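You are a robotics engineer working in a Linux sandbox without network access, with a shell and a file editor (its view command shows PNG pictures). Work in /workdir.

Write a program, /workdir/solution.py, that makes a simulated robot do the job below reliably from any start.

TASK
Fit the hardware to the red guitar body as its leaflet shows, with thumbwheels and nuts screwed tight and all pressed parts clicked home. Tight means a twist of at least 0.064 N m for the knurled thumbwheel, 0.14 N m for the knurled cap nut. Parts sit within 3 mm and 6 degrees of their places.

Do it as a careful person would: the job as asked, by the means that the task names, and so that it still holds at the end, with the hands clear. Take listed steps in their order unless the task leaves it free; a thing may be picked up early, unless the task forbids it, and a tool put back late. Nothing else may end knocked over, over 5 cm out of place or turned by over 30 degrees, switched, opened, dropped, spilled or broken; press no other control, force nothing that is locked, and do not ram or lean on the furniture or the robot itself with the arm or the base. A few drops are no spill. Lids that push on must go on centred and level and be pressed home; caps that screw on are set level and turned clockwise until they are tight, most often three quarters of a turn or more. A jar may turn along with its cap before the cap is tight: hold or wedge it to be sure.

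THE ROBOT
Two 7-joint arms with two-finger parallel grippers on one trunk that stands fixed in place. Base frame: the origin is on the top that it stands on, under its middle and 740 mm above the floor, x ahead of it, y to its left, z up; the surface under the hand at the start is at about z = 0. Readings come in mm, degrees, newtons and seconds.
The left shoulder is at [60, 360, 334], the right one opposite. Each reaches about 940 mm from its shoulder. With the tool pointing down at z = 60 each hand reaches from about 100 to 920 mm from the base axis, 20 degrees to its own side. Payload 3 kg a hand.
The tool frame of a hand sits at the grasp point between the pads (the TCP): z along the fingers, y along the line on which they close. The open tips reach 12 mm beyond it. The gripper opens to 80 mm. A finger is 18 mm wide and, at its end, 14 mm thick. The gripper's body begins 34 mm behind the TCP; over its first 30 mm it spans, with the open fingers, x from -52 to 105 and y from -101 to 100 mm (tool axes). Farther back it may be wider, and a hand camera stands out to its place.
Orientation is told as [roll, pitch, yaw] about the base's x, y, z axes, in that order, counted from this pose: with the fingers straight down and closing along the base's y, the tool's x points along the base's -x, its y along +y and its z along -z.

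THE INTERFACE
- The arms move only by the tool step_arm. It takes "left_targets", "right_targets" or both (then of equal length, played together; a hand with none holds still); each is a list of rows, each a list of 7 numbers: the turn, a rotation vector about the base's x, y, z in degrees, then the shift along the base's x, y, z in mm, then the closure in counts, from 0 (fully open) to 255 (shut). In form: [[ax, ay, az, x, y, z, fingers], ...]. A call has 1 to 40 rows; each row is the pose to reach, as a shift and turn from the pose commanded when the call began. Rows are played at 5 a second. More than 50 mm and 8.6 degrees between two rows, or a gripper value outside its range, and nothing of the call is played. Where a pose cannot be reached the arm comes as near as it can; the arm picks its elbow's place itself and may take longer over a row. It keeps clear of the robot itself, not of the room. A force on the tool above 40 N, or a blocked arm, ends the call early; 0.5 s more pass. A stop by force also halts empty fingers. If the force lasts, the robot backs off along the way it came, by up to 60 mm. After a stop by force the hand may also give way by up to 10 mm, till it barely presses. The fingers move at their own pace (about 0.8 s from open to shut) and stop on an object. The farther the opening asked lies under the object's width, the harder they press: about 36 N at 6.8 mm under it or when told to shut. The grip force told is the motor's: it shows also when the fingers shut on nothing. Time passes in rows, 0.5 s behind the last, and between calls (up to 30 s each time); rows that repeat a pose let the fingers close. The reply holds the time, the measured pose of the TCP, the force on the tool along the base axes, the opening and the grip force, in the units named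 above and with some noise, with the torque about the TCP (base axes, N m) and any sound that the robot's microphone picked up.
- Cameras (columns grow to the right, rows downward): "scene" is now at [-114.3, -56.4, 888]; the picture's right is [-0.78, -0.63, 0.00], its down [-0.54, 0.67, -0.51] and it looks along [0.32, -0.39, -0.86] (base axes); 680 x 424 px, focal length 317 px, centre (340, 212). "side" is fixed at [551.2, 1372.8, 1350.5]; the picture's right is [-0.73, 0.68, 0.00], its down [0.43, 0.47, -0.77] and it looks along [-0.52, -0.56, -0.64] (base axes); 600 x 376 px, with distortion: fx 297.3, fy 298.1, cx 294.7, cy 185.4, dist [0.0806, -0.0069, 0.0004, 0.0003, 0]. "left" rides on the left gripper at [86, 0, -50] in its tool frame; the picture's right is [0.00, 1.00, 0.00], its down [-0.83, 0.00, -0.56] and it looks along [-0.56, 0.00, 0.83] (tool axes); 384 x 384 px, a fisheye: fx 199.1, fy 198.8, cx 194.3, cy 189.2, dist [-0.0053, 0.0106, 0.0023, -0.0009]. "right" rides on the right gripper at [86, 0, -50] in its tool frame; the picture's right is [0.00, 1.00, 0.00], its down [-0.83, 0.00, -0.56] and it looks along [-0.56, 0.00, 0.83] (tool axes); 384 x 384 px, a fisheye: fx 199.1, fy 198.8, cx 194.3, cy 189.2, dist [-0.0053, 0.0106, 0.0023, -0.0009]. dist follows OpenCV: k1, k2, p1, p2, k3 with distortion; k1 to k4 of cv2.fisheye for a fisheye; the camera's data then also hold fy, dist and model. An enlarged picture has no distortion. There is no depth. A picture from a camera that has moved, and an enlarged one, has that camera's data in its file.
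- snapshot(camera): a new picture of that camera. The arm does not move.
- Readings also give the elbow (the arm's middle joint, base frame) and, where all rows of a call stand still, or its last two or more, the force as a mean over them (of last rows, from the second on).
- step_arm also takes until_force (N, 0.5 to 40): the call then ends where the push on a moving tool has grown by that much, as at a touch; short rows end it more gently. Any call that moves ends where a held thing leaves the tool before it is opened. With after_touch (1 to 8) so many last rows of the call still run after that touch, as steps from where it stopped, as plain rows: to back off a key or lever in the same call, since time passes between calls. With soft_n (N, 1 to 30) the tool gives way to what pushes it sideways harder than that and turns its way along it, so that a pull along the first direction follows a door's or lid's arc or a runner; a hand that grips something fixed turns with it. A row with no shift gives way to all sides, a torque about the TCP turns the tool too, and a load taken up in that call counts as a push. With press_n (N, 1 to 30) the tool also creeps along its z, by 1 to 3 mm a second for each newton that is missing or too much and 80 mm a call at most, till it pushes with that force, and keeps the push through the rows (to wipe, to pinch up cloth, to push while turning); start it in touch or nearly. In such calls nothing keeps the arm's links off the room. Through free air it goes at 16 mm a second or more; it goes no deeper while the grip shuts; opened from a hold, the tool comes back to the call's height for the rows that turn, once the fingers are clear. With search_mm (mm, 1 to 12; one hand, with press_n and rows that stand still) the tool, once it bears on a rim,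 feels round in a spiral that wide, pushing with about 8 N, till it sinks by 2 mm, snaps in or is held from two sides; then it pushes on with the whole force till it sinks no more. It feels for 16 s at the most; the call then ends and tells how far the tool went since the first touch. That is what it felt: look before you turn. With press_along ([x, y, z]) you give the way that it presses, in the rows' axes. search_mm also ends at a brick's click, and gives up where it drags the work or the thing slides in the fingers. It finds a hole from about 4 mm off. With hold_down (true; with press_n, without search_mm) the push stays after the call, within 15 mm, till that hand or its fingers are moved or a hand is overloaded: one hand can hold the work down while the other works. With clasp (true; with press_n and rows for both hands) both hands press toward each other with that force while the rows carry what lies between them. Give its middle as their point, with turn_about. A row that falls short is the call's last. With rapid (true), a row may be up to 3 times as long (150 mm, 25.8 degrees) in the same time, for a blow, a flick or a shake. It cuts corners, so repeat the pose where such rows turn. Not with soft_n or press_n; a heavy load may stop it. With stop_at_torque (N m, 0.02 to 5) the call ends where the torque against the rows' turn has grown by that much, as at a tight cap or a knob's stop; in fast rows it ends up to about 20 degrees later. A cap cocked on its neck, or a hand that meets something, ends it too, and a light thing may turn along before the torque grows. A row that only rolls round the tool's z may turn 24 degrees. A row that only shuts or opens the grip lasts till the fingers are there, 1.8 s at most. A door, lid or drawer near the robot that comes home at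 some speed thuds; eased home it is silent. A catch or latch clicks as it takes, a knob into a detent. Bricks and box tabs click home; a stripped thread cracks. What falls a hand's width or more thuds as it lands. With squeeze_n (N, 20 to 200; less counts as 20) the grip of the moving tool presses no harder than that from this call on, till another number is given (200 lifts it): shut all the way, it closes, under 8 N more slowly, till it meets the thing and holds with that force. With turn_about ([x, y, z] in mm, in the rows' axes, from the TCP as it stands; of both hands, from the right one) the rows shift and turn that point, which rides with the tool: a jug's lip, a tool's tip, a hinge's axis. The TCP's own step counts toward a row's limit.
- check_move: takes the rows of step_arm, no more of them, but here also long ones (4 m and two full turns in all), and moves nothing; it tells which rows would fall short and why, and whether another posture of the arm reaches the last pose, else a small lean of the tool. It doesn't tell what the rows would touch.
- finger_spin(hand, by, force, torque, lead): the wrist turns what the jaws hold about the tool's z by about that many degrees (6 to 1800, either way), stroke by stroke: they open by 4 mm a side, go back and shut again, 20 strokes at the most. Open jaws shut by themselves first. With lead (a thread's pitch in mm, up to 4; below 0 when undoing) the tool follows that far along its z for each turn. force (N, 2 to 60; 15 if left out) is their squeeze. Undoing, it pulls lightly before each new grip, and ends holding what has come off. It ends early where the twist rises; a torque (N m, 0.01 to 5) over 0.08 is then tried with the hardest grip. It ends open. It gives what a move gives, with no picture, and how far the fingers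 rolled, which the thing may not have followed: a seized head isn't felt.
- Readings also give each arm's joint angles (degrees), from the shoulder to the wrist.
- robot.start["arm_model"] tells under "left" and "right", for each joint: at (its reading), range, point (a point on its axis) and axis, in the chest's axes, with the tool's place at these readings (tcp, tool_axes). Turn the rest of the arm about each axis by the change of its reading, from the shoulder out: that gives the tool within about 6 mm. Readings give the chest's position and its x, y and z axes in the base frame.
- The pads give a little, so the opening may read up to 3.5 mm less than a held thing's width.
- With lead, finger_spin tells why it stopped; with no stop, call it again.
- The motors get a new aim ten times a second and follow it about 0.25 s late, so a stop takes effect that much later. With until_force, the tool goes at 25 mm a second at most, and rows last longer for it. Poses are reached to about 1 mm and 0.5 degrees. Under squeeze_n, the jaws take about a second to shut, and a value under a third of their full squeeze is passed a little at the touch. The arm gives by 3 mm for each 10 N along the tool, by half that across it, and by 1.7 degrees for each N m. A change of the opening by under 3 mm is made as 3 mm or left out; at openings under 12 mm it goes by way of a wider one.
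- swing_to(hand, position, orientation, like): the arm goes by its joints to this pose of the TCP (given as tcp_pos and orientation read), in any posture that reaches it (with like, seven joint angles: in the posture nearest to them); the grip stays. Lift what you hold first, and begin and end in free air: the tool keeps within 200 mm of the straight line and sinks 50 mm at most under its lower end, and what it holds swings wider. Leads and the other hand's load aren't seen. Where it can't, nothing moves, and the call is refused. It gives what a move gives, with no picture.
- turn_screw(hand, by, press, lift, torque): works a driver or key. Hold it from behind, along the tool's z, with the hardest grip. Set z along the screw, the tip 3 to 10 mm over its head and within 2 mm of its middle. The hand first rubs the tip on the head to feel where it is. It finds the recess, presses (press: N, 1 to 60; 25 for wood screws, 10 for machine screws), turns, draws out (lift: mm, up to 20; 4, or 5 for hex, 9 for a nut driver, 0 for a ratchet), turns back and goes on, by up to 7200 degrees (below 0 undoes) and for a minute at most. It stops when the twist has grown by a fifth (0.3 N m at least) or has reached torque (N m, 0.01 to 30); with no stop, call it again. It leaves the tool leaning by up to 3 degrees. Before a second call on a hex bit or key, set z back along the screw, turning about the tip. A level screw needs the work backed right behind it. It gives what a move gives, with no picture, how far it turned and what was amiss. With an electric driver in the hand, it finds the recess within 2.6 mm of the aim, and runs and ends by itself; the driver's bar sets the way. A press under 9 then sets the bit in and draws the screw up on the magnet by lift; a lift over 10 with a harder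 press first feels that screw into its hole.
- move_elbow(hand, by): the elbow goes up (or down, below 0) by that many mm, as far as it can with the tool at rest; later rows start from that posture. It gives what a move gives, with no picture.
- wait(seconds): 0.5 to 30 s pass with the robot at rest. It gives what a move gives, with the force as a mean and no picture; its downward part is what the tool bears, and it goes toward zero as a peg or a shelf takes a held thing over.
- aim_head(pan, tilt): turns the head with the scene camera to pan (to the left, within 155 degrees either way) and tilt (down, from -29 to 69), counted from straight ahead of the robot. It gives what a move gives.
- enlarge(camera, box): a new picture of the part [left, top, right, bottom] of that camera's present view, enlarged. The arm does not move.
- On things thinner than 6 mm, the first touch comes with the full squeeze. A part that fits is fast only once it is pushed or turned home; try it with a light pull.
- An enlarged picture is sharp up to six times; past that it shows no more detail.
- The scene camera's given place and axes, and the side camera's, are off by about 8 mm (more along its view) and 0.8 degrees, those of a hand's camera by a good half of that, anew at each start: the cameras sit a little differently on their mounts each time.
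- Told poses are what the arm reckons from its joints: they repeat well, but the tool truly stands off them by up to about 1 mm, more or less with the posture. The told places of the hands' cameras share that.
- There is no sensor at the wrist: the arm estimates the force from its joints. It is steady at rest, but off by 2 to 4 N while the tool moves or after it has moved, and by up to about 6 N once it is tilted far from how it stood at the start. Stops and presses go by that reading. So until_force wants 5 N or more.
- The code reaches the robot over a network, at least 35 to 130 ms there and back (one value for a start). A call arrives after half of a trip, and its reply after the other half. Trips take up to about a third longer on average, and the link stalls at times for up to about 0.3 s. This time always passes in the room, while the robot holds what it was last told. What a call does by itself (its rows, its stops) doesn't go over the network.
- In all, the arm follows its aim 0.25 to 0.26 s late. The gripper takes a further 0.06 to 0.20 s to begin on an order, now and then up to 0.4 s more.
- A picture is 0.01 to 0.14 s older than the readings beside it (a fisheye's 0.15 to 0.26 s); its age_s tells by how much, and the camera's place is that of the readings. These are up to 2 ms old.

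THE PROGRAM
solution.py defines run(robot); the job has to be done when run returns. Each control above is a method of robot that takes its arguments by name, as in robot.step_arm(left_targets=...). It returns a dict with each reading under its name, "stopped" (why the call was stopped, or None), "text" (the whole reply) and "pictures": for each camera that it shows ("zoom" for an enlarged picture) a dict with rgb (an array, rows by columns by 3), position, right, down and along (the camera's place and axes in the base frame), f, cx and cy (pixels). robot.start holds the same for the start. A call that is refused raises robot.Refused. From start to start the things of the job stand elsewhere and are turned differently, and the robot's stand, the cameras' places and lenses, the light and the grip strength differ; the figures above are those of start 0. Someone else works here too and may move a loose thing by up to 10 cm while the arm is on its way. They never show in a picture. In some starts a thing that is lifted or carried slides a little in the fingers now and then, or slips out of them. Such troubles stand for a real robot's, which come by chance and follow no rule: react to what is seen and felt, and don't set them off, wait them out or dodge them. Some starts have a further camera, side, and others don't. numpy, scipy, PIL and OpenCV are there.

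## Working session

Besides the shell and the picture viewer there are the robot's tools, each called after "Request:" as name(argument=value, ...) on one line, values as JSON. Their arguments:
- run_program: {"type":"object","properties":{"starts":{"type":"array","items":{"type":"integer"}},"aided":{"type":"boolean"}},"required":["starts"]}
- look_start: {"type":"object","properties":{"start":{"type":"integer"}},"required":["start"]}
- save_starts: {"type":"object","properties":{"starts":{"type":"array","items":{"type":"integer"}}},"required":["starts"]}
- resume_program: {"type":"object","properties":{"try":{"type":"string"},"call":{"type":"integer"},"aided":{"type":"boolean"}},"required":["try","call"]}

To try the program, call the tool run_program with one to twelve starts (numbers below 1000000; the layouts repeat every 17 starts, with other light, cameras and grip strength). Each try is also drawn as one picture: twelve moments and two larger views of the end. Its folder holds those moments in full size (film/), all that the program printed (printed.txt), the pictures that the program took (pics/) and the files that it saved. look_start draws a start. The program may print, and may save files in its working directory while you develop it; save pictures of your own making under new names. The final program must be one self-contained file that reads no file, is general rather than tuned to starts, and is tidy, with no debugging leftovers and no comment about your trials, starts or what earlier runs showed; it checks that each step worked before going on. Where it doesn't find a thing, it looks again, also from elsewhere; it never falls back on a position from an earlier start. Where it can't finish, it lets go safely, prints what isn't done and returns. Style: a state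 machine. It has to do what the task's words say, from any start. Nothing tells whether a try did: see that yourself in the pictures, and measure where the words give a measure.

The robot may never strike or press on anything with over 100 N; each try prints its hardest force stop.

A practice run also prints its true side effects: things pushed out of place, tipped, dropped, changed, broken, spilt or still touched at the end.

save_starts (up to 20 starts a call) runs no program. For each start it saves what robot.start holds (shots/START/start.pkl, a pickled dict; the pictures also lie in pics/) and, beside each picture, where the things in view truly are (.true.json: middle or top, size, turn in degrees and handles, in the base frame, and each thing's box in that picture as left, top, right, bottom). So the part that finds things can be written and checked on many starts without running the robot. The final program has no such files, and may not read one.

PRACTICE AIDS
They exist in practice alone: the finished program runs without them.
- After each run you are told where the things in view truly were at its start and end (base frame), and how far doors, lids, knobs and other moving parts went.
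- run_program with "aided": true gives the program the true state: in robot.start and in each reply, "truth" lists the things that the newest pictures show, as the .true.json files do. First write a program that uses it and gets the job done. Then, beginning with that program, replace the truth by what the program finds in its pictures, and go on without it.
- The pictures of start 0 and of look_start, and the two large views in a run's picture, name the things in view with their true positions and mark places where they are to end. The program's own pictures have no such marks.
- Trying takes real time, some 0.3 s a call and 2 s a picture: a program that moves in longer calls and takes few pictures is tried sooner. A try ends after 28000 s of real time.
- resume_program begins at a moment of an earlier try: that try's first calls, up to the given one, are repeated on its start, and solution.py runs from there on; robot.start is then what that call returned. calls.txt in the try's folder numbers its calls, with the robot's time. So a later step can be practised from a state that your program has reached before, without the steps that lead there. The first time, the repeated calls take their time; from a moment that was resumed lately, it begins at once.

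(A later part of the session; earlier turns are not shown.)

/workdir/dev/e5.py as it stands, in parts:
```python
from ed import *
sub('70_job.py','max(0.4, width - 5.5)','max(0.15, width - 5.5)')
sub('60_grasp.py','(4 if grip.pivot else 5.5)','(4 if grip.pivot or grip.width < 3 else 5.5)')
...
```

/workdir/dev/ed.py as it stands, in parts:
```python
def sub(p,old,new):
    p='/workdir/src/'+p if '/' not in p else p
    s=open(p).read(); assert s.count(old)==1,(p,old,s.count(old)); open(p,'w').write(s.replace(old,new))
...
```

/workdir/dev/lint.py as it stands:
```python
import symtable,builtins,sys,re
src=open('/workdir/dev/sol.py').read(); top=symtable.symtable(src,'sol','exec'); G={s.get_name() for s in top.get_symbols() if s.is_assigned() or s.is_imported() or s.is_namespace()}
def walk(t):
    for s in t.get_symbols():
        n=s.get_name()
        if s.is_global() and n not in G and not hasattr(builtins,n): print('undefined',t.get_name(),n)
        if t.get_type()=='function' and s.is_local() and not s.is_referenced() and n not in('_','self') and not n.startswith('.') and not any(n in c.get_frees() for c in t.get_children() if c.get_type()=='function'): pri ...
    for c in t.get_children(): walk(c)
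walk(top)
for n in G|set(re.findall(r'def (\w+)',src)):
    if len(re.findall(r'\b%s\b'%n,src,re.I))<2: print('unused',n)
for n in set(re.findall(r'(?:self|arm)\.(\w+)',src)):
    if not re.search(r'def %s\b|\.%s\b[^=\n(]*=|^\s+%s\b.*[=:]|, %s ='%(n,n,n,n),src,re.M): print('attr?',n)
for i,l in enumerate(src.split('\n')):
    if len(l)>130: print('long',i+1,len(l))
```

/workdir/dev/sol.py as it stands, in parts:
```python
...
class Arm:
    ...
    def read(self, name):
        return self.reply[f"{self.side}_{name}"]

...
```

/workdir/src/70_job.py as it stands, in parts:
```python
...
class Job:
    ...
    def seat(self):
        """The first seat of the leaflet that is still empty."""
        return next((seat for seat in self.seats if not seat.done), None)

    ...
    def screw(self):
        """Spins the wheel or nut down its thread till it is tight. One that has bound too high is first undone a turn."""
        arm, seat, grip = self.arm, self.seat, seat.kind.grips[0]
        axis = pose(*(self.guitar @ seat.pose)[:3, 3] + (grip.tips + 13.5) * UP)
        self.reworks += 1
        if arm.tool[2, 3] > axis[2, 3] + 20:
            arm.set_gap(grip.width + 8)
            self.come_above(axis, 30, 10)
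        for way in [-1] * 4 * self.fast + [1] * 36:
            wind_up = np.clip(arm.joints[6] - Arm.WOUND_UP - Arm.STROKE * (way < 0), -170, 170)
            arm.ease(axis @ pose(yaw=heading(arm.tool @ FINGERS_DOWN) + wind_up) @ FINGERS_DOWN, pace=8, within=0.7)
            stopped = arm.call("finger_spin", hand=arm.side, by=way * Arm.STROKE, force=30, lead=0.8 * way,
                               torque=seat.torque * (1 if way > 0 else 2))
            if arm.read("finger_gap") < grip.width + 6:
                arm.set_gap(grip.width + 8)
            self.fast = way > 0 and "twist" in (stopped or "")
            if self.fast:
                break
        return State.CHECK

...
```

```bash
cd /workdir; ls -ld --time-style=full-iso src_v* runs/03[5-9]_start*/log.txt runs/04*_start*/log.txt | awk '{print $6,$7,$9}' | sed 's/\..* / /' | awk '{k=substr($3,1,8); if(!(k in s)){s[k]=1; print}}'; cat > dev/ubd.py <<'E'
# use before assignment, in source order
import ast,sys
tree=ast.parse(open('/workdir/dev/sol.py').read())
def order(node):
    if isinstance(node,(ast.Assign,ast.AnnAssign)):
        yield from order(node.value)
        for t in (node.targets if isinstance(node,ast.Assign) else [node.target]): yield from order(t)
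    elif isinstance(node,ast.AugAssign):
        yield from order(node.value)
        if isinstance(node.target,ast.Name): yield ('load',node.target.id,node.lineno)
        yield from order(node.target)
    elif isinstance(node,ast.For):
        for n in [node.iter,node.target,*node.body,*node.orelse]: yield from order(n)
    elif isinstance(node,ast.NamedExpr):
        yield from order(node.value); yield from order(node.target)
    elif isinstance(node,(ast.ListComp,ast.SetComp,ast.GeneratorExp,ast.DictComp)):
        bound={n.id for g in node.generators for n in ast.walk(g.target) if isinstance(n,ast.Name)}
        yield from order(node.generators[0].iter)
        for c in ast.iter_child_nodes(node):
            for e in order(c):
                if e[1] not in bound: yield e
    elif isinstance(node,ast.FunctionDef): yield ('store',node.name,node.lineno)
    elif isinstance(node,ast.Lambda): pass
    elif isinstance(node,ast.ExceptHandler):
        if node.name: yield ('store',node.name,node.lineno)
        for c in node.body: yield from order(c)
    elif isinstance(node,ast.Name): yield ('store' if isinstance(node.ctx,ast.Store) else 'load',node.id,node.lineno)
    else:
        for c in ast.iter_child_nodes(node): yield from order(c)
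for f in ast.walk(tree):
    if isinstance(f,ast.FunctionDef):
        ev=[e for b in f.body for e in order(b)]; loc={e[1] for e in ev if e[0]=='store'}
        seen={a.arg for a in ast.walk(f.args) if isinstance(a,ast.arg)}
        for k,n,l in ev:
            if k=='store': seen.add(n)
            elif n in loc and n not in seen: print(f.name,n,l)
E
python3 dev/ubd.py; python3 dev/lint.py
```

```text
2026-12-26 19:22:16 runs/035_start53/log.txt
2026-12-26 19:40:56 runs/036_start4/log.txt
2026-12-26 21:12:58 runs/037_start204/log.txt
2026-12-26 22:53:16 runs/038_start308/log.txt
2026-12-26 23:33:39 runs/039_start408/log.txt
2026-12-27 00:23:42 runs/040_start410/log.txt
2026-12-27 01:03:01 runs/041_start510/log.txt
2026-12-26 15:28:30 src_v1
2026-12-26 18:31:50 src_v2
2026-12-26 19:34:39 src_v3
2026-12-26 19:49:59 src_v4
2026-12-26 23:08:29 src_v5
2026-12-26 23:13:59 src_v6
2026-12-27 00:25:43 src_v7
screw seat 2383
unused local postures z6
unused local box_skin spacing
unused local hides rays
unused local edges spot
unused local skin spacing
unused local holes spacing
unused local holes diameter
unused local holes z
unused local holes y
unused local solids T
unused local ground_grid cell
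unused local spot_guitar local
unused local fit_guitar tangents
unused local misses rim
unused local evidence expected
unused local misses T
unused local likely_poses grid
unused local find_parts leniency
unused local study room
unused local study random
unused local study coarse
unused local study yaws
unused local moved others
unused local from_refused q
unused local end_grasps grip
unused local lambda item
unused local square lowest
unused local set_down grip
unused local calibrate filled
unused local viewpoints columns
unused local come_above spot
unused local come_above step
attr? WALL_AHEAD
long 539 132
long 855 131
long 1339 133
long 1906 132
long 2710 132
```

```bash
cd /workdir/dev; python3 - <<'E'
from ed import *
sub('70_job.py','''        arm, seat, grip = self.arm, self.seat, seat.kind.grips[0]
''','''        arm, seat, grip = self.arm, self.seat, self.seat.kind.grips[0]
''')
E
cd ..; python3 dev/build.py; python3 dev/ubd.py; diff <(sed -n '/def carry/,/def recover/p' src_v4/70_job.py) <(sed -n '/def carry/,/def recover/p' src/70_job.py); cat src/50_arm.py
```

```text
54c54
<         arm, seat, grip = self.arm, self.seat, self.grasp.grip
---
>         arm, seat, grip = self.arm, self.seat, self.seat.kind.grips[0]
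59c59
<             self.come_above(axis, 30, 22)
---
>             self.come_above(axis, 30, 10)
79c79,80
<         tool = self.come_above(self.guitar @ self.place @ pose(x, y, seat.kind.height + 12, yaw=yaw), 180 if gap else 30, 9)
---
>         spot = self.guitar @ self.place @ pose(x, y, seat.kind.height, yaw=yaw)
>         tool = self.come_above(spot, 180 if gap else 30, 9, (25, -25) if self.reworks == 2 and seat.press else (0, 12, -12))
83c84
<                 arm.press(force)
---
>                 arm.press(force, press_along=[0, 0, -1])
111c112
<             return State.CHOOSE
---
>             return State.REVIEW if self.seat else State.FINISH
117a119,126
>         return State.CHOOSE
> 
>     def review(self):
>         """Renews the overviews of the guitar that show the part that has just been fitted."""
>         place, self.part = self.part.pose, None
>         for number, overview in enumerate(self.overviews):
>             if overview.over_guitar and apart(pose(*overview.point), place) < 150 and self.arm.journey(overview.posture):
>                 self.overviews[number] = Overview(self.arm, overview.point, overview.half)


# ---------------------------------------------------------------------------------- the arms

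class Arm:
    """Plans and makes the moves of one arm, and takes the pictures of its camera."""

    TRAVEL_FLOOR = 88        # all that travels stays above the guitar and what is fitted to it
    STROKE = 96              # how far the wrist rolls at a time to turn a screw
    WOUND_UP = -93           # the last joint's angle at the start of such a stroke
    JOINT_COST = np.array([1, 1, 1, 1, 0.7, 0.5, 0.25])
    PARKED = {"right": (0, -45, 0, 95, 0, 90, 0), "left": (-62, -40, 0, 145, 0, 75, 0)}

    def __init__(self, robot, side, room):
        self.robot, self.side, self.room = robot, side, room
        self.kinematics = Kinematics(robot.start, side)
        self.foot = self.kinematics.shoulder[:2, 3]
        room.arm_feet.append(self.foot)
        self.lens = robot.start["pictures"][side]
        self.reply = robot.start
        self.error = np.zeros(9)
        self.usual_mat = np.zeros(4, np.float32)
        self.calibrated = False
        self.other = None
        self.rest = self.joints      # how this arm stands while the other one works
        self.arrival = self.joints   # where its last journey ended
        self.way = UP                # how the hand gets back up from where it works
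        self.closure = 0
        self.settled = True
        self.snapped = False
        self.refused = []            # postures that the robot would not take
        self.load = np.zeros((0, 3))
        self.skin = np.vstack([box_skin(low, high, 30) for low, high in hand_boxes(80)[1:8]])
        self.random = np.random.default_rng(0)

    def read(self, name):
        return self.reply[f"{self.side}_{name}"]

    @property
    def tool(self):
        roll, pitch, yaw = self.read("orientation")
        return pose(*self.read("tcp_pos"), yaw=yaw, pitch=pitch, roll=roll) @ FINGERS_DOWN

    @property
    def joints(self):
        return np.array(self.read("joint angles"), float)

    # -- planning

    def carrying(self, load=np.zeros((0, 3))):
        """This arm as it would plan with another load, or with none."""
        arm = copy.copy(self)
        arm.load = load
        return arm

    def bulk(self):
        """Centres and radii of balls that cover the arm and its hand at rest."""
        frames = self.kinematics.frames(self.rest)
        hand = carry(frames[0, -1], np.array([(0, -60, -60), (0, 60, -60), (60, 0, -55), (0, 0, -30)]))
        return np.r_[self.kinematics.balls(frames)[0], hand], np.r_[self.kinematics.BALLS[:, 4], [62] * 4]

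    def clearance(self, q, travelling=True):
        """How far the arm keeps from the room, the other arm and itself, for each row of joint angles."""
        frames = self.kinematics.frames(q)
        balls, link, radius = self.kinematics.balls(frames), *self.kinematics.BALLS[:, [0, 4]].T
        hand = carry(frames[:, -1], np.r_[self.skin, self.load])
        points = np.concatenate([balls[:, link > 1], hand], 1)
        radii = np.r_[radius[link > 1], np.zeros(hand.shape[1])]
        outer = np.r_[link[link > 1] > 5, np.ones(hand.shape[1], bool)]
        others, other_radii = self.other.bulk()
        links = radii > 0
        free = [(self.room.distance(points) - radii - np.where(outer, 3 + 3 * travelling, 10) * links)[:, links | travelling].min(1),
                (points[..., 2] - radii - self.TRAVEL_FLOOR)[:, ~outer | travelling].min(1),
                ball_gap(points, radii, others[None], other_radii) - (22 if travelling else 8),
                ball_gap(points[:, outer], radii[outer], balls[:, link < 3], radius[link < 3]),
                ball_gap(balls[:, link == 5], radius[link == 5], balls[:, link < 3], radius[link < 3]) - 20]
        return np.min(free, 0)

    def headroom(self, q):
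        """How far the wrist and the hand keep from the walls and leaflets. The robot's long rolls of the wrist need room."""
        frames = self.kinematics.frames(q)
        wrist = self.room.distance(self.kinematics.balls(frames)[:, -7:]) - self.kinematics.BALLS[-7:, 4]
        return min(wrist.min(), self.room.distance(carry(frames[:, -1], np.r_[self.skin, self.load])).min())

    def from_refused(self, q):
        return np.min([np.linalg.norm((q - bad) * self.JOINT_COST, axis=-1) for bad in self.refused], 0, initial=99)

    def hover(self, tools):
        """The height of the TCP at which a journey begins or ends with the tool turned like this."""
        return self.TRAVEL_FLOOR + 16 - (tools[..., 2, :3] @ np.r_[self.skin, self.load].T).min(-1)

    def plan(self, first, *onward, rolling=False):
        """The best posture at `first` from which the tool can go on through the other poses, and its cost.

        With the upper arm upright and the elbow turned aside the arm is unsteady. Rolling the wrist to and fro makes
        any turned elbow drift there, unless the wrist is bent over backward.
        """
        postures = self.kinematics.postures(first, 2)
        last = (first, *onward)[-1][:3, 3]
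        cramped = np.linalg.norm(last[:2] - self.foot) < 215 and last[2] < 45    # no room to bend the wrist over
        q = postures = postures[(np.abs(postures[:, 4]) < (115 if cramped else 160)) & (self.from_refused(postures) > 8)]
        if not len(q):
            return None, np.inf
        free, slack = self.clearance(q), self.kinematics.room_to_limits(q)
        for T in onward:
            good = free > 3
            if not good.any():
                return None, np.inf
            postures, free, slack = postures[good], free[good], slack[good]
            q, reached = self.kinematics.follow(q[good], T)
            free = np.minimum(free, np.where(reached, self.clearance(q, travelling=False), -1))
            slack = np.minimum(slack, self.kinematics.room_to_limits(q))
        upright = np.where(rolling & (np.abs(q[:, 4]) < 110), 4, np.exp(-(q[:, 1] / 12) ** 2))
        cost = (0.3 * np.linalg.norm((postures - self.joints) * self.JOINT_COST, axis=1)
                + 0.4 * np.abs(postures[:, [0, 2, 4]]).sum(1) + 2 * np.maximum(0, 16 - free)
                + np.interp(self.kinematics.room_to_limits(q), (2, 6, 12), (130, 30, 0)) + 4 * np.maximum(0, 9 - slack)
                + 100 * upright * np.sin(np.radians(q[:, 2])) ** 2 + 0.3 * rolling * np.abs(q[:, 6] - self.WOUND_UP))
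        cost[(free <= 3) | (slack <= 2)] = np.inf
        return (postures[cost.argmin()], cost.min()) if np.isfinite(cost.min()) else (None, np.inf)

    def passable(self, a, b):
        """Whether the joints can go straight from a to b; ends that lie close to something may be left."""
        length = np.abs((b - a) * self.JOINT_COST).max()
        share = np.linspace(0, 1, 3 + int(length / 2))
        path = a + share[:, None] * (b - a)
        return all((free >= np.minimum(free[0] + share * length / 4, free[-1] + (1 - share) * length / 4).clip(max=9) - 1).all()
                   for free in (self.clearance(path), self.from_refused(path) + 0 * share))

    def route(self, goal):
        """Postures that lead to the goal, or None: a tree is grown from each end until the two meet."""
        trees = [[[self.joints]], [[goal]]]
        low, high = self.kinematics.low + 6, self.kinematics.high - 6
        meeting = [trees[0][0], trees[1][0]]
        for attempt in range(4000):
            if meeting and self.passable(meeting[0][-1], meeting[1][-1]):
                return self.shorten(meeting[0] + meeting[1][::-1])
            share = self.random.random()
            aim = self.joints + share * (goal - self.joints) + self.random.normal(0, min(90, 12 + attempt / 3), 7)
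            aim, meeting = np.clip(aim, low, high), None
            branch = self.nearest(trees[attempt % 2], aim)
            step = aim - branch[-1]
            new = branch[-1] + step * min(1, 45 / np.linalg.norm(step * self.JOINT_COST))
            if self.clearance(new)[0] > 8 and self.passable(branch[-1], new):
                trees[attempt % 2].append(branch + [new])
                meeting = [self.nearest(tree, new) for tree in trees]
        return None

    def nearest(self, tree, q):
        return tree[np.linalg.norm((np.array([branch[-1] for branch in tree]) - q) * self.JOINT_COST, axis=1).argmin()]

    def shorten(self, path):
        short = [path[0]]
        while len(path) > 1:
            far = next(k for k in range(len(path) - 1, 0, -1) if k == 1 or self.passable(path[0], path[k]))
            path = path[far:]
            short.append(path[0])
        return short

    # -- moving

    def call(self, name, **arguments):
        try:
            self.reply = getattr(self.robot, name)(**arguments)
        except self.robot.Refused as refusal:
            raise Setback(f"{name} was refused: {refusal}")
        self.settled = name == "wait"
        self.snapped |= "snap" in self.reply["text"].partition("heard")[2]
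        return self.reply["stopped"]

    def settle(self):
        if not self.settled:
            self.call("wait", seconds=0.5)

    def swing(self, q, halvings=3):
        """One stage of a journey; False if the robot will not take that posture.

        What the robot refuses is done in halves, and a last short piece in a straight line, which needs less room.
        """
        T = self.kinematics.frames(q)[0, -1]
        angles = Rotation.from_matrix((T @ FINGERS_DOWN)[:3, :3]).as_euler("xyz", degrees=True)
        try:
            stopped = self.call("swing_to", hand=self.side, position=T[:3, 3].tolist(), orientation=angles.tolist(),
                                like=q.tolist())
        except Setback:
            far = np.abs(q - self.joints).max()
            if halvings and far > 12:
                return self.swing((self.joints + q) / 2, halvings - 1) and self.swing(q, halvings - 1)
            stopped = far < 25 and self.move(T, pace=20)
        if stopped:
            raise Setback(f"the swing was stopped: {stopped}")
        reached, meant = self.kinematics.balls(self.kinematics.frames([self.joints, q]))
        off = np.linalg.norm(reached - meant, axis=1)[self.kinematics.BALLS[:, 0] > 2]
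        if off.max() > 70 or off[-1] > 15:
            self.refused.append(q)
            return False
        return True

    def journey(self, goal):
        """Swings to a posture through free air, in stages short enough to stay on the checked path; False if it cannot."""
        for _ in range(6):
            path, stages = self.from_refused(goal) > 4 and self.route(goal), []
            if not path:
                break
            for a, b in zip(path, path[1:]):
                roll = np.clip(25 + 2 * self.headroom(np.linspace(a, b, 9)), 40, 180)
                count = max(np.abs((b - a) * self.JOINT_COST).max() / 45, abs(b[6] - a[6]) / roll)
                stages += list(np.linspace(a, b, 2 + int(count))[1:])
            if all(self.swing(q) for q in stages):
                self.arrival, self.way = goal, UP
                self.settle()
                return True
        return False

    def travel(self, goal):
        if not self.journey(goal):
            raise Setback(f"the {self.side} arm cannot swing there")

    def go(self, T):
        """Travels to a tool pose; False if the arm cannot."""
        posture, _ = self.plan(T)
        return posture is not None and self.journey(posture)

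    def park(self):
        self.rest = np.array(self.PARKED[self.side], float)
        self.travel(self.rest)

    def rows(self, target, pace, start=None):
        start = self.tool if start is None else start
        step = np.r_[turn_between(start, target), target[:3, 3] - start[:3, 3]]
        count = int(np.ceil(max(np.linalg.norm(step[3:]) / pace, np.linalg.norm(step[:3]) / 7, 1)))
        return [[*(step * k / count).tolist(), self.closure] for k in range(1, count + 1)]

    def play(self, rows, **options):
        return self.call("step_arm", **{f"{self.side}_targets": rows}, **options)

    def move(self, target, pace=30, **options):
        """Moves the tool in a straight line at `pace` mm a row; returns why it stopped, if it did."""
        while True:
            rows = self.rows(target, pace)
            stopped = self.play(rows[:40], **options)
            if stopped or len(rows) <= 40:
                return stopped

    def glide(self, target, pace=30):
        """A straight move that has to get there untouched."""
        stopped = self.move(target, pace)
        if stopped or np.linalg.norm(self.tool[:3, 3] - target[:3, 3]) > 12:
            raise Setback(f"the move fell short: {stopped or 'out of reach'}")

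    def ease(self, target, pace=30, within=0.25):
        """Moves the tool to a pose and takes up what the motors fall short by."""
        for _ in range(4):
            self.settle()
            if (np.linalg.norm(self.tool[:3, 3] - target[:3, 3]) < 4 * within
                    and max(apart(self.tool, target), np.linalg.norm(turn_between(self.tool, target))) < within):
                break
            self.glide(target, pace)

    def rise(self, by=np.inf):
        """Draws the hand back up; if the arm cannot do that in a straight line, to where its last journey ended."""
        height = min(self.hover(self.tool), self.tool[2, 3] + by)
        if self.tool[2, 3] < height - 1:
            stopped = self.move(pose(*(height - self.tool[2, 3]) * self.way) @ self.tool, pace=15)
            if "force" in (stopped or "") or (self.tool[2, 3] < height - 12 and not self.swing(self.arrival)):
                raise Setback(f"the hand does not get up: {stopped or 'out of reach'}")

    def press(self, force, rows=8, **options):
        return self.play([[0, 0, 0, 0, 0, 0, self.closure]] * rows, press_n=force, **options)

    def relax(self):
        """Takes back the push that is left after a touch or a press."""
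        self.settle()
        if self.read("ft_force")[2] > 6:
            self.move(raised(self.tool, 0.3 * (self.read("ft_force")[2] - 2)), pace=3)

    def set_gap(self, gap):
        self.closure = int(np.clip(round(255 * (1 - gap / 80)), 0, 255))
        self.play([[0, 0, 0, 0, 0, 0, self.closure]])

    # -- looking

    def look(self, point, half):
        """A picture that reaches about `half` mm round a point."""
        self.settle()
        local = carry(inverse(self.tool @ CAMERA @ twist(self.error[:6])), np.array(point, float))
        corners = (local[:2] + half * np.linalg.norm(local) / local[2] * np.array([(-1, -1), (-1, 1), (1, -1), (1, 1)]))
        off_axis = np.linalg.norm(corners, axis=1, keepdims=True)
        pixels = self.lens["f"] * unit(corners) * np.arctan2(off_axis, local[2]) + (self.lens["cx"], self.lens["cy"])
        size = self.lens["rgb"].shape[0]
        side = int(np.clip(np.ptp(pixels, axis=0).mean(), size / 6, size))
        left, top = np.clip(np.round(pixels.mean(0) - side / 2), 0, size - side).astype(int).tolist()
        reply = self.robot.enlarge(camera=self.side, box=[left, top, left + side, top + side])
        return View(reply["pictures"]["zoom"], self.error, self.read("finger_gap"), self.usual_mat)

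    def in_sight(self, q, point):
        """Whether the camera sees a point past the room and both arms."""
        frames = self.kinematics.frames(q)
        eye = (frames[0, -1] @ CAMERA)[:3, 3]
        ray = (eye + np.linspace(0.1, 0.9, 17)[:, None] * (point - eye))[None]
        own = self.kinematics.BALLS[:, 0] < 5
        others, radii = self.other.bulk()
        return min(self.room.distance(ray).min() + 10, ball_gap(ray, np.zeros(17), others[None], radii)[0],
                   ball_gap(ray, np.zeros(17), self.kinematics.balls(frames)[:, own], self.kinematics.BALLS[own, 4])[0]) > 0

    def face(self, point, distance, yaws=range(-135, 181, 45), pitch=24, toward=UP):
        """Takes the camera to where it looks at a point, as nearly from the side `toward` as it can; False if it cannot."""
        point, best, chosen = np.array(point, float), np.inf, None
        rays = [toward] + [pose(yaw=bearing, pitch=slant)[:3, 2] for slant in (15, 30, 45) for bearing in range(0, 360, 45)]
        for off, ray in sorted(zip(np.degrees(np.arccos(np.minimum(np.dot(rays, toward), 1))), rays), key=lambda ray: ray[0]):
            for yaw in yaws:
                if 4 * off >= best:
                    break
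                aim = twist((0, 0, 0, *np.degrees(np.arccos(ray[2])) * unit(np.cross(UP, ray))))
                camera = aim @ pose(yaw=yaw, pitch=pitch) @ FINGERS_DOWN @ CAMERA
                camera[:3, 3] = point + distance * ray
                q, cost = self.plan(camera @ inverse(CAMERA))
                cost += 4 * off
                if cost < best and self.in_sight(q, point):
                    best, chosen = cost, q
        return chosen is not None and self.journey(chosen)


def ball_gap(points, radii, centres, centre_radii):
    """The least gap between two sets of balls, for each row."""
    square = dot(points, points)[:, :, None] + dot(centres, centres)[:, None] - 2 * points @ np.swapaxes(centres, 1, 2)
    return (np.sqrt(np.maximum(square, 0)) - radii[:, None] - centre_radii).min((1, 2))
```

```bash
cd /workdir; bash dev/dl.sh 041_start535 041_start519 041_start537 041_start541 041_start525 041_start529 | cut -c1-1500
```

```text
===== 041_start535 SURV@31 L@126 tailpiece[194 -227 0] left c247 tilt1 SD@174 L@187 switch[524 -267 0] c44 tilt8 SD@214 L@230 jack[661 -667 0] c85 tilt14 SD@255 L@270 knob[675 -536 0] c245 tilt26 SD@294 L@311 knob[504 -477 0] c209 tilt20 SD@335 L@350 knob[243 -471 0] c152 tilt35 SD@371 L@385 knob[142 -458 0] c298 tilt49 SD@406
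TEST output jack L@421 jack[330 -639 0] c93 tilt0 <<DROP output jack at [504 -364 138] guitar=True>> SEEK@450 /457 /460 [498 -334 49]0.85 INSP@460
      => [498 -334 63] y-45 lie180 | ?  L@477 jack[498 -334 50] c-276 tilt20 SD@499 INSP@509
      => [280 -654 13] y-62 lie59 | ?  L@529 jack[280 -654 0] c-155 tilt9 SD@549 INSP@560
      => [294 -655 13] y-100 lie0 | ? 
TEST toggle switch L@584 switch[550 -637 0] c30 tilt0 <<DROP toggle switch at [451 -444 140] guitar=True>> SEEK@607 /611 [437 -446 50]0.99 INSP@611
      => [438 -447 68] y-175 lie0 | ?  L@626 switch[438 -447 50] c41 tilt0 SD@646
TEST over L@656 tailpiece[250 -38 0] c49 square tilt0 <<Step 2: the tailpiece is fitted (-0.1 mm, 0.84).>> L@706 thumbwheel[477 -561 0] c25 square tilt0
  CRASH

===== 041_start519 SURV@30 L@121 thumbwheel[232 -309 0] left c194 tilt3 SD@165 SEEK@176 /185 [677 -485 90]0.00 [692 -520 90]0.00 /189 INSP@189
      => [658 -630 4] y79 lie0 | ?  L@210 thumbwheel[658 -630 0] c302 tilt44 SD@234 L@249 bridge[279 -632 0] c70 tilt0 SD@267 L@282 cap nut[508 -183 0] c182 tilt8 SD@299 L@315 knob[512 -588 0] c39 tilt6 SD@332 L@347 knob[542 -637 0] c40 tilt5 SD@364 L@381 knob[148 -542 0] c147 tilt30 SD@398
TEST output jack L@412 jack[507 -751 0] c39 tilt0 <<DROP output jack at [435 -542 139] guitar=True>> SEEK@443 /448 [352 -418 49]0.08 [431 -542 49]0.69 INSP@448
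      => [431 -542 63] y-85 lie59 | ?  L@463 jack[431 -542 50] c-272 tilt0 SD@479 INSP@489
      => [271 4 13] y26 lie0 | ? 
TEST toggle switch L@508 switch[197 -584 0] c136 tilt0 <<DROP toggle switch at [501 -390 139]>> SEEK@535 /540 [528 -331 0]0.95 INSP@540
      => [528 -322 14] y95 lie125 | ?  L@553 switch[528 -322 0] c34 tilt11 SD@572 INSP@582
      => [519 -725 14] y10 lie60 | ?  L@604 switch[519 -725 0] c-272 tilt0 SD@625 INSP@636
      => [133 -755 18] y-123 lie0 | ? 
TEST over L@657 tailpiece[286 -690 0] c42 square tilt0 <<Step 2: the tailpiece is fitted (-0.1 mm, 0.92).>> L@706 thumbwheel[251 -77 0] c54 square tilt0
  CRASH

===== 041_start537 SURV@31 L@125 tailpiece[209 -244 0] left c257 tilt6 SD@172 SEEK@183 /192 /195 [371 -729 0]0.24 [284 -734 0]0.35 [250 -734 0]0.35 INSP@195
      => [494 -704 4] y105 lie0 | ?  L@214 thumbwheel[494 -704 0] c90 tilt14 SD@236 L@252 thumbwheel[122 -550 0] c235 tilt33 SD@273 L@286 tailpiece[230 103 0] c79 wield tilt52 RAKE@310 stroke@322[188 -396][8 -26] c432 tilt47 stroke@342[200 -405][19 -55] c260 tilt45 stroke@360[218 -457][8 -47] c200 tilt27 SD@376 L@396 bridge[224 -498 0] c139 tilt24 SD@417 L@434 cap nut[577 160 0] c71 tilt15 SD@454 L@471 battery[425 -85 0] c125 tilt2 SD@492 L@506 gold pu[110 190 0] c112 tilt13 SD@527 L@544 tailpiece[230 103 0] c203 wield tilt38 RAKE@568 stroke@578[514 -461][2 -75] c116 tilt1 SD@594 L@615 knob[517 -538 0] c23 tilt0 SD@634 L@648 knob[579 -535 0] c43 tilt3 <<PICK (knob): the hand did not get down to it>> SEEK@671 /678 [576 -465 70]0.01 [503 -451 0]0.27 [628 -456 56]0.41 /682 [644 -422 90]0.00 [688 -418 90]0.00 [660 -467 56]0.01 [765 -531 90]0.00 INSP@682
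      => [579 -535 9] y35 lie0 | ?  L@708 knob[579 -535 0] c34 tilt5 SD@724 L@738 knob[250 -473 0] c152 tilt35 SD@754
TEST output jack L@768 jack[367 -588 0] c42 tilt0 <<DROP output jack at [450 -145 137] guitar=True>> SEEK@790 /794 [269 -263 49]0.04 [373 -65 0]0.79 [439 -96 18]0.03 [545 -220 56]0.01 INSP@794
      => [374 -64 13] y-106 lie128 | ?  L@808 jack[374 -64 0] c-40 tilt15 SD@829 INSP@840
      => [123 -62 14] y-56 lie67 | ?  L@863 jack[123 -62 0] c40 tilt14 SD@885 INSP@895
      => [194 85 13] y90 lie0 | ? 
TEST toggle switch L@914 switch[525 -593 0] c21 tilt0 <<DROP toggle switch at [457 -396 139] guitar=True>> SEEK@941 /946 [265 -290 50]0.04 [470 -397 50]0.98 [490 -441 50]0.04 [544 -341 53]0.03 INSP@946
      => [471 -397 68] y58 lie0 | ?  L@964 switch[471 -397 50] c13 tilt0 SD@985
TEST over L@1002 tailpiece[229 103 0] c94 tilt0 SD@1023 L@1032 tailpiece[270 123 0] c36 square tilt0 <<Step 2: the tailpiece is fitted (-0.2 mm, 0.86).>> L@1085 thumbwheel[630 -617 0] c70 square tilt0
  CRASH

===== 041_start541 SURV@32 L@124 tailpiece[117 -578 0] c131 tilt27 SD@145 L@160 tailpiece[571 -718 0] c87 wield tilt52 RAKE@182 stroke@189[679 -629][-49 -11] c142 tilt10 stroke@202[677 -630][-48 -2] c243 tilt19 SD@218 L@233 thumbwheel[635 -632 0] c157 tilt19 SD@252 L@269 bridge[158 -464 0] c309 tilt49 SD@291 L@306 gold pu[166 -237 0] left c177 tilt4 SD@347 L@361 tailpiece[571 -718 0] c223 wield tilt38 RAKE@383 stroke@391[523 -382][-1 14] c85 tilt15 stroke@404[520 -370][-4 15] c151 tilt19 stroke@422[517 -354][4 45] c214 tilt26 stroke@440[530 -309][-2 31] c230 tilt21 stroke@455[534 -280][0 62] c165 tilt21 stroke@468[536 -219][-4 8] c342 tilt17 stroke@488[536 -209][-4 46] c160 tilt8 SD@499 L@519 knob[530 -162 0] c116 tilt9 SD@538 L@558 knob[666 -783 0] c122 tilt0 SD@583
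TEST output jack L@601 jack[470 -645 0] c25 tilt0 <<LOCATE (output jack): it is not where it was>> SEEK@611 /616 [525 -651 0]0.88 INSP@616
      => [525 -650 13] y-16 lie0 | ?  L@634 jack[525 -650 0] c28 tilt0 <<DROP output jack at [483 -412 136] guitar=True>> SEEK@657 /662 [501 -399 49]0.03 /666 /670 [468 -283 49]0.77 INSP@670
      => [466 -284 63] y23 lie59 | ?  L@687 jack[466 -284 50] c-283 tilt0 SD@705 INSP@717
      => [152 42 13] y-149 lie0 | ? 
TEST toggle switch L@743 switch[438 -784 0] c39 tilt0 <<DROP toggle switch at [439 -376 138] guitar=True>> SEEK@771 /775 [438 -384 50]0.98 INSP@775
      => [439 -384 68] y29 lie0 | ?  L@789 switch[439 -384 50] c11 tilt0 SD@810
TEST over L@819 tailpiece[571 -718 0] c24 square tilt0 <<Step 2: the tailpiece is fitted (-0.1 mm, 0.98).>> L@866 thumbwheel[291 -698 0] c39 square tilt0
  CRASH

===== 041_start525 SURV@30 L@123 tailpiece[60 -587 0] c232 tilt34 SD@144 L@159 thumbwheel[402 -813 0] c138 tilt21 <<LOCATE (thumbwheel): it is not where it was>> SEEK@172 /179 [395 -828 0]0.52 [348 -800 0]0.98 INSP@179
      => [349 -798 4] y118 lie0 | ?  L@200 thumbwheel[349 -798 0] c62 tilt3 SD@220 L@241 cap nut[504 -178 0] c105 tilt0 SD@264 L@278 battery[194 -324 0] left c212 tilt9 SD@323 L@338 black pu[165 -194 0] c227 tilt24 SD@364 <<SET_DOWN (black pickup): it has slipped out of the fingers>> SEEK@369 /373 /376 /379 /384 /389 /393 /397 /400 /404 /407 [173 -185 0]0.95 INSP@407
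      => [174 -185 11] y-44 lie4 | ?  L@421 black pu[174 -185 0] c-138 tilt35 SD@444 <<SET_DOWN (black pickup): it has slipped out of the fingers>> SEEK@448 /452 [221 -123 0]0.69 INSP@452
      => [243 -141 10] y137 lie0 | ?  L@466 black pu[243 -141 0] c136 tilt0 SD@489 <<SET_DOWN (black pickup): it has slipped out of the fingers>> SEEK@495 /502 /505 /508 /515 /520 /524 [235 -146 0]0.92 INSP@524
      => [239 -146 10] y160 lie0 | ?  L@539 black pu[239 -146 0] c144 tilt0 SD@562 L@585 jack[694 -740 0] c147 tilt5 SD@613 L@628 tailpiece[110 -697 0] c64 wield tilt52 RAKE@649 stroke@656[502 -564][-54 -45] c129 tilt22 SD@672 L@686 knob[450 -605 0] c148 tilt0 SD@710 <<SET_DOWN (knob): it has slipped out of the fingers>> SEEK@713 /717 [492 -555 0]0.81 [453 -604 0]0.95 INSP@717
      => [451 -604 9] y133 lie0 | ?  L@735 knob[451 -604 0] c26 tilt0 SD@753 L@769 knob[665 -806 0] c147 tilt10 SD@795
TEST output jack L@814 jack[610 -758 0] c70 tilt0 <<DROP output jack at [483 -535 138] guitar=True>> SEEK@842 /847 [371 -564 49]0.78 INSP@847
      => [369 -558 63] y161 lie128 | ?  L@861 jack[369 -558 50] c-174 tilt27 SD@885 INSP@896
      => [628 -764 13] y39 lie59 | ?  L@924 jack[628 -764 0] c-198 tilt16 SD@940 INSP@953
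      => [173 -757 13] y95 lie0 | ? 
TEST toggle switch L@981 switch[370 -645 0] c28 tilt0 <<DROP toggle switch at [497 -409 139] guitar=True>> SEEK@1009 /1017 /1021 [493 -437 50]0.89 INSP@1021
      => [493 -438 64] y-7 lie60 | ?  L@1041 switch[493 -438 50] c-152 tilt26 SD@1057 INSP@1068
      => [510 -137 18] y151 lie0 | ? 
TEST over L@1082 tailpiece[110 -697 0] c80 square tilt0 <<Step 2: the tailpiece is fitted (+0.1 mm, 0.97).>> L@1131 thumbwheel[539 -747 0] c37 square tilt0 <<INSERT (thumbwheel): it has slipped out of the fingers>> SEEK@1158 /1162 /1165 /1169 /1172 /1176 [493 -556 0]0.37 INSP@1176
      => [493 -556 4] y0 lie0 SEEK| ?  SEEK@1194 /1199 [496 -558 0]0.23 [550 -760 0]0.98 INSP@1199
      => [548 -756 4] y50 lie0 | ?  L@1220 thumbwheel[548 -756 0] c38 square tilt0
  CRASH

===== 041_start529 SURV@30 L@119 tailpiece[303 -390 0] c172 tilt5 SD@141 L@156 tailpiece[410 -487 0] c117 wield tilt52 RAKE@178 stroke@188[114 -473][52 -22] c349 tilt39 stroke@205[150 -493][46 -16] c259 tilt36 stroke@219[173 -505][48 -15] c206 tilt26 stroke@234[212 -521][20 0] c462 tilt25 SD@245 L@264 panel[320 -540 0] c91 tilt0 SD@288 L@300 bridge[223 -529 0] c245 tilt36 SD@317 L@335 cap nut[403 368 0] c44 tilt6 SD@357 L@372 switch[115 -248 0] left c271 tilt32 SD@421 L@438 jack[257 -445 0] c159 tilt26 SD@466 L@481 bridge[630 -487 0] c169 wield tilt44 <<LOCATE (bridge): it is not where it was>> SEEK@494 /499 [695 -522 0]0.95 [589 -426 0]0.05 INSP@499
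      => [691 -519 7] y149 lie0 | ?  L@514 bridge[691 -519 0] c112 tilt12 SD@535 L@544 bridge[630 -488 0] c322 wield tilt38 RAKE@567 stroke@577[505 -306][-38 -25] c162 tilt7 stroke@590[469 -319][-25 -19] c172 tilt15 SD@606 L@622 knob[444 -327 0] c138 tilt0 SD@645 L@660 knob[221 -303 0] left c181 tilt5 SD@685
TEST output jack L@701 jack[591 -412 0] c26 tilt0 <<DROP output jack at [430 -167 156] guitar=True>> SEEK@732 /737 [303 -138 49]0.69 INSP@737
      => [302 -136 63] y50 lie59 | ?  L@750 jack[302 -136 50] c-226 tilt14 SD@771 INSP@782
      => [289 74 13] y36 lie0 | ? 
TEST toggle switch L@801 switch[210 -29 0] c53 tilt0 <<DROP toggle switch at [475 -153 139] guitar=True>> SEEK@827 /834 [477 -151 50]0.96 [488 -293 50]0.02 INSP@834
      => [477 -151 64] y135 lie60 | ?  L@852 switch[477 -151 50] c-273 tilt0 SD@876 INSP@887
      => [251 154 18] y3 lie0 | ? 
TEST over L@906 tailpiece[411 -489 0] c131 tilt1 SD@928 L@939 tailpiece[430 -488 0] c23 square tilt0 <<Step 2: the tailpiece is fitted (+0.0 mm, 1.01).>> L@978 thumbwheel[630 -438 0] c26 square tilt0 <<INSERT (thumbwheel): it has shifted in the fingers>> <<INSERT (thumbwheel): it has shifted in the fingers>> <<INSERT (thumbwheel): it has shifted in the fingers>> SD@1021 INSP@1032
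      => [631 -428 4] y-15 lie0 | ?  L@1056 thumbwheel[631 -428 0] c16 square tilt0 <<INSERT (thumbwheel): it has shifted in the fingers>> <<INSERT (thumbwheel): it has shifted in the fingers>> <<INSERT (thumbwheel): it has shifted in the fingers>> SD@1093 INSP@1103
      => [649 -447 4] y101 lie0 | ?  L@1130 thumbwheel[399 -417 0] c25 square tilt0
  CRASH
```

```bash
cd /workdir; awk '/\[978 /,0' runs/041_start529/log.txt | head -90 | cut -c1-150; grep -h "see_held" runs/041_start*/log.txt | awk '{print $NF}' | sort -n | awk '{a[int($1*10)]++} END{for(k in a) print k,a[k]}' | sort -n | tr '\n' ';'
```

```text
  [978 1496s cpu276] CHOOSE 
  [978 1496s cpu276] LOCATE thumbwheel at [ 630. -438.    0.] right c26 square tilt0 q[-14.  23.   6. 122.  -4.  35. -55.]
      #984 look_closer d [ 0.48 -0.42  0.    0.   -0.   -0.  ] 1.13
      #987 look_closer d [ 0.03 -0.04 -0.01  0.   -0.   -0.  ] 1.13
  [987 1507s cpu276] PICK 
      #999 see_held d [-0.05  0.   -0.59  0.    0.14 -0.  ] 0.02
  [1000 1521s cpu277] CARRY 
  [1003 1526s cpu277] INSERT 
      #1008 see_held d [-0.14 -0.01 -1.39  0.01  0.06  0.  ] 0.00
      #1008 see_held d [-0.    0.05 -0.05 -0.01  0.22 -0.  ] 0.23
INSERT (thumbwheel): it has shifted in the fingers
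  [1008 1529s cpu277] RECOVER 
  [1009 1530s cpu277] CARRY 
  [1011 1534s cpu277] INSERT 
      #1014 see_held d [-0.17 -0.   -1.64 -0.   -0.19  0.  ] 0.07
INSERT (thumbwheel): it has shifted in the fingers
  [1014 1536s cpu277] RECOVER 
  [1015 1537s cpu277] CARRY 
  [1017 1539s cpu277] INSERT 
      #1020 see_held d [-0.16 -0.   -1.59 -0.   -0.04  0.  ] 0.02
INSERT (thumbwheel): it has shifted in the fingers
  [1020 1541s cpu277] RECOVER 
  [1021 1542s cpu277] SET_DOWN 
      #1026 see_held d [ 0.01 -0.   -0.02 -0.    0.38  0.  ] 0.04
  [1032 1558s cpu278] INSPECT thumbwheel [ 630.4 -427.8    0. ] lie0
INSPECTED thumbwheel [ 631. -428.    4.] yaw-15 lie0 -> CHOOSE | 
  [1056 1592s cpu280] CHOOSE 
  [1056 1592s cpu280] LOCATE thumbwheel at [ 631. -428.    0.] right c16 square tilt0 q[-13.  23.   6. 122.  -4.  35. -59.]
      #1063 look_closer d [ 0.04  0.03  0.    0.   -0.   -0.  ] 1.12
      #1066 look_closer d [ 0.02 -0.05  0.13  0.   -0.   -0.  ] 1.15
  [1066 1604s cpu280] PICK 
      #1073 see_held d [-0.05 -0.   -0.58  0.    0.26  0.  ] -0.02
  [1074 1614s cpu280] CARRY 
  [1077 1619s cpu281] INSERT 
      #1080 see_held d [-0.22  0.02 -2.14 -0.01 -1.95 -0.  ] 0.08
INSERT (thumbwheel): it has shifted in the fingers
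  [1080 1621s cpu281] RECOVER 
  [1081 1622s cpu281] CARRY 
  [1083 1624s cpu281] INSERT 
      #1086 see_held d [-0.17 -0.01 -1.75  0.   -0.1   0.  ] 0.01
INSERT (thumbwheel): it has shifted in the fingers
  [1086 1626s cpu281] RECOVER 
  [1087 1627s cpu281] CARRY 
  [1089 1630s cpu281] INSERT 
      #1092 see_held d [-0.14  0.01 -1.55  0.01  0.55 -0.  ] -0.00
INSERT (thumbwheel): it has shifted in the fingers
  [1092 1632s cpu281] RECOVER 
  [1093 1633s cpu281] SET_DOWN 
      #1097 see_held d [-0.03  0.   -0.33  0.    0.11 -0.  ] 0.01
  [1103 1647s cpu282] INSPECT thumbwheel [ 650.4 -447.8    0. ] lie0
INSPECTED thumbwheel [ 649. -447.    4.] yaw101 lie0 -> CHOOSE | 
  [1130 1688s cpu284] CHOOSE 
  [1130 1688s cpu284] LOCATE thumbwheel at [ 399. -417.    0.] right c25 square tilt0 q[ -7.  -6.  -3. 166.  -1.  20. -49.]
      #1136 look_closer d [ 0.49 -0.41  0.    0.   -0.   -0.  ] 1.07
      #1139 look_closer d [ 0.09  0.   -0.33  0.   -0.    0.  ] 1.04
  [1139 1699s cpu284] PICK 
      #1151 see_held d [-0.07 -0.   -0.58  0.   -0.26  0.  ] -0.00
  [1152 1713s cpu284] CARRY 
  [1154 1716s cpu284] INSERT 
      #1157 see_held d [-0.13 -0.01 -1.39  0.    0.06  0.  ] -0.11
      #1157 see_held d [-0.01  0.15  0.27 -0.   -0.28  0.  ] 0.89
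      #1158 see_guitar d [ 0.6   1.16  0.13  0.04 -0.02 -0.04] 0.83
  [1162 1726s cpu285] RELEASE h4.7 snapped=False
  [1164 1728s cpu285] SCREW 
Traceback (most recent call last):
  File "/workdir/dev/harness.py", line 100, in main
    job.run()
    ~~~~~~~^^
  File "/workdir/dev/sol.py", line 2059, in run
    following = getattr(self, state.name.lower())()
  File "/workdir/dev/harness.py", line 90, in wrap
    try: r=f()
           ~^^
  File "/workdir/dev/sol.py", line 2383, in screw
    arm, seat, grip = self.arm, self.seat, seat.kind.grips[0]
                                           ^^^^
UnboundLocalError: cannot access local variable 'seat' where it is not associated with a value
-1 2;0 26;1 6;2 14;3 7;4 23;5 29;6 34;7 36;8 43;9 43;10 63;11 34;12 31;
```

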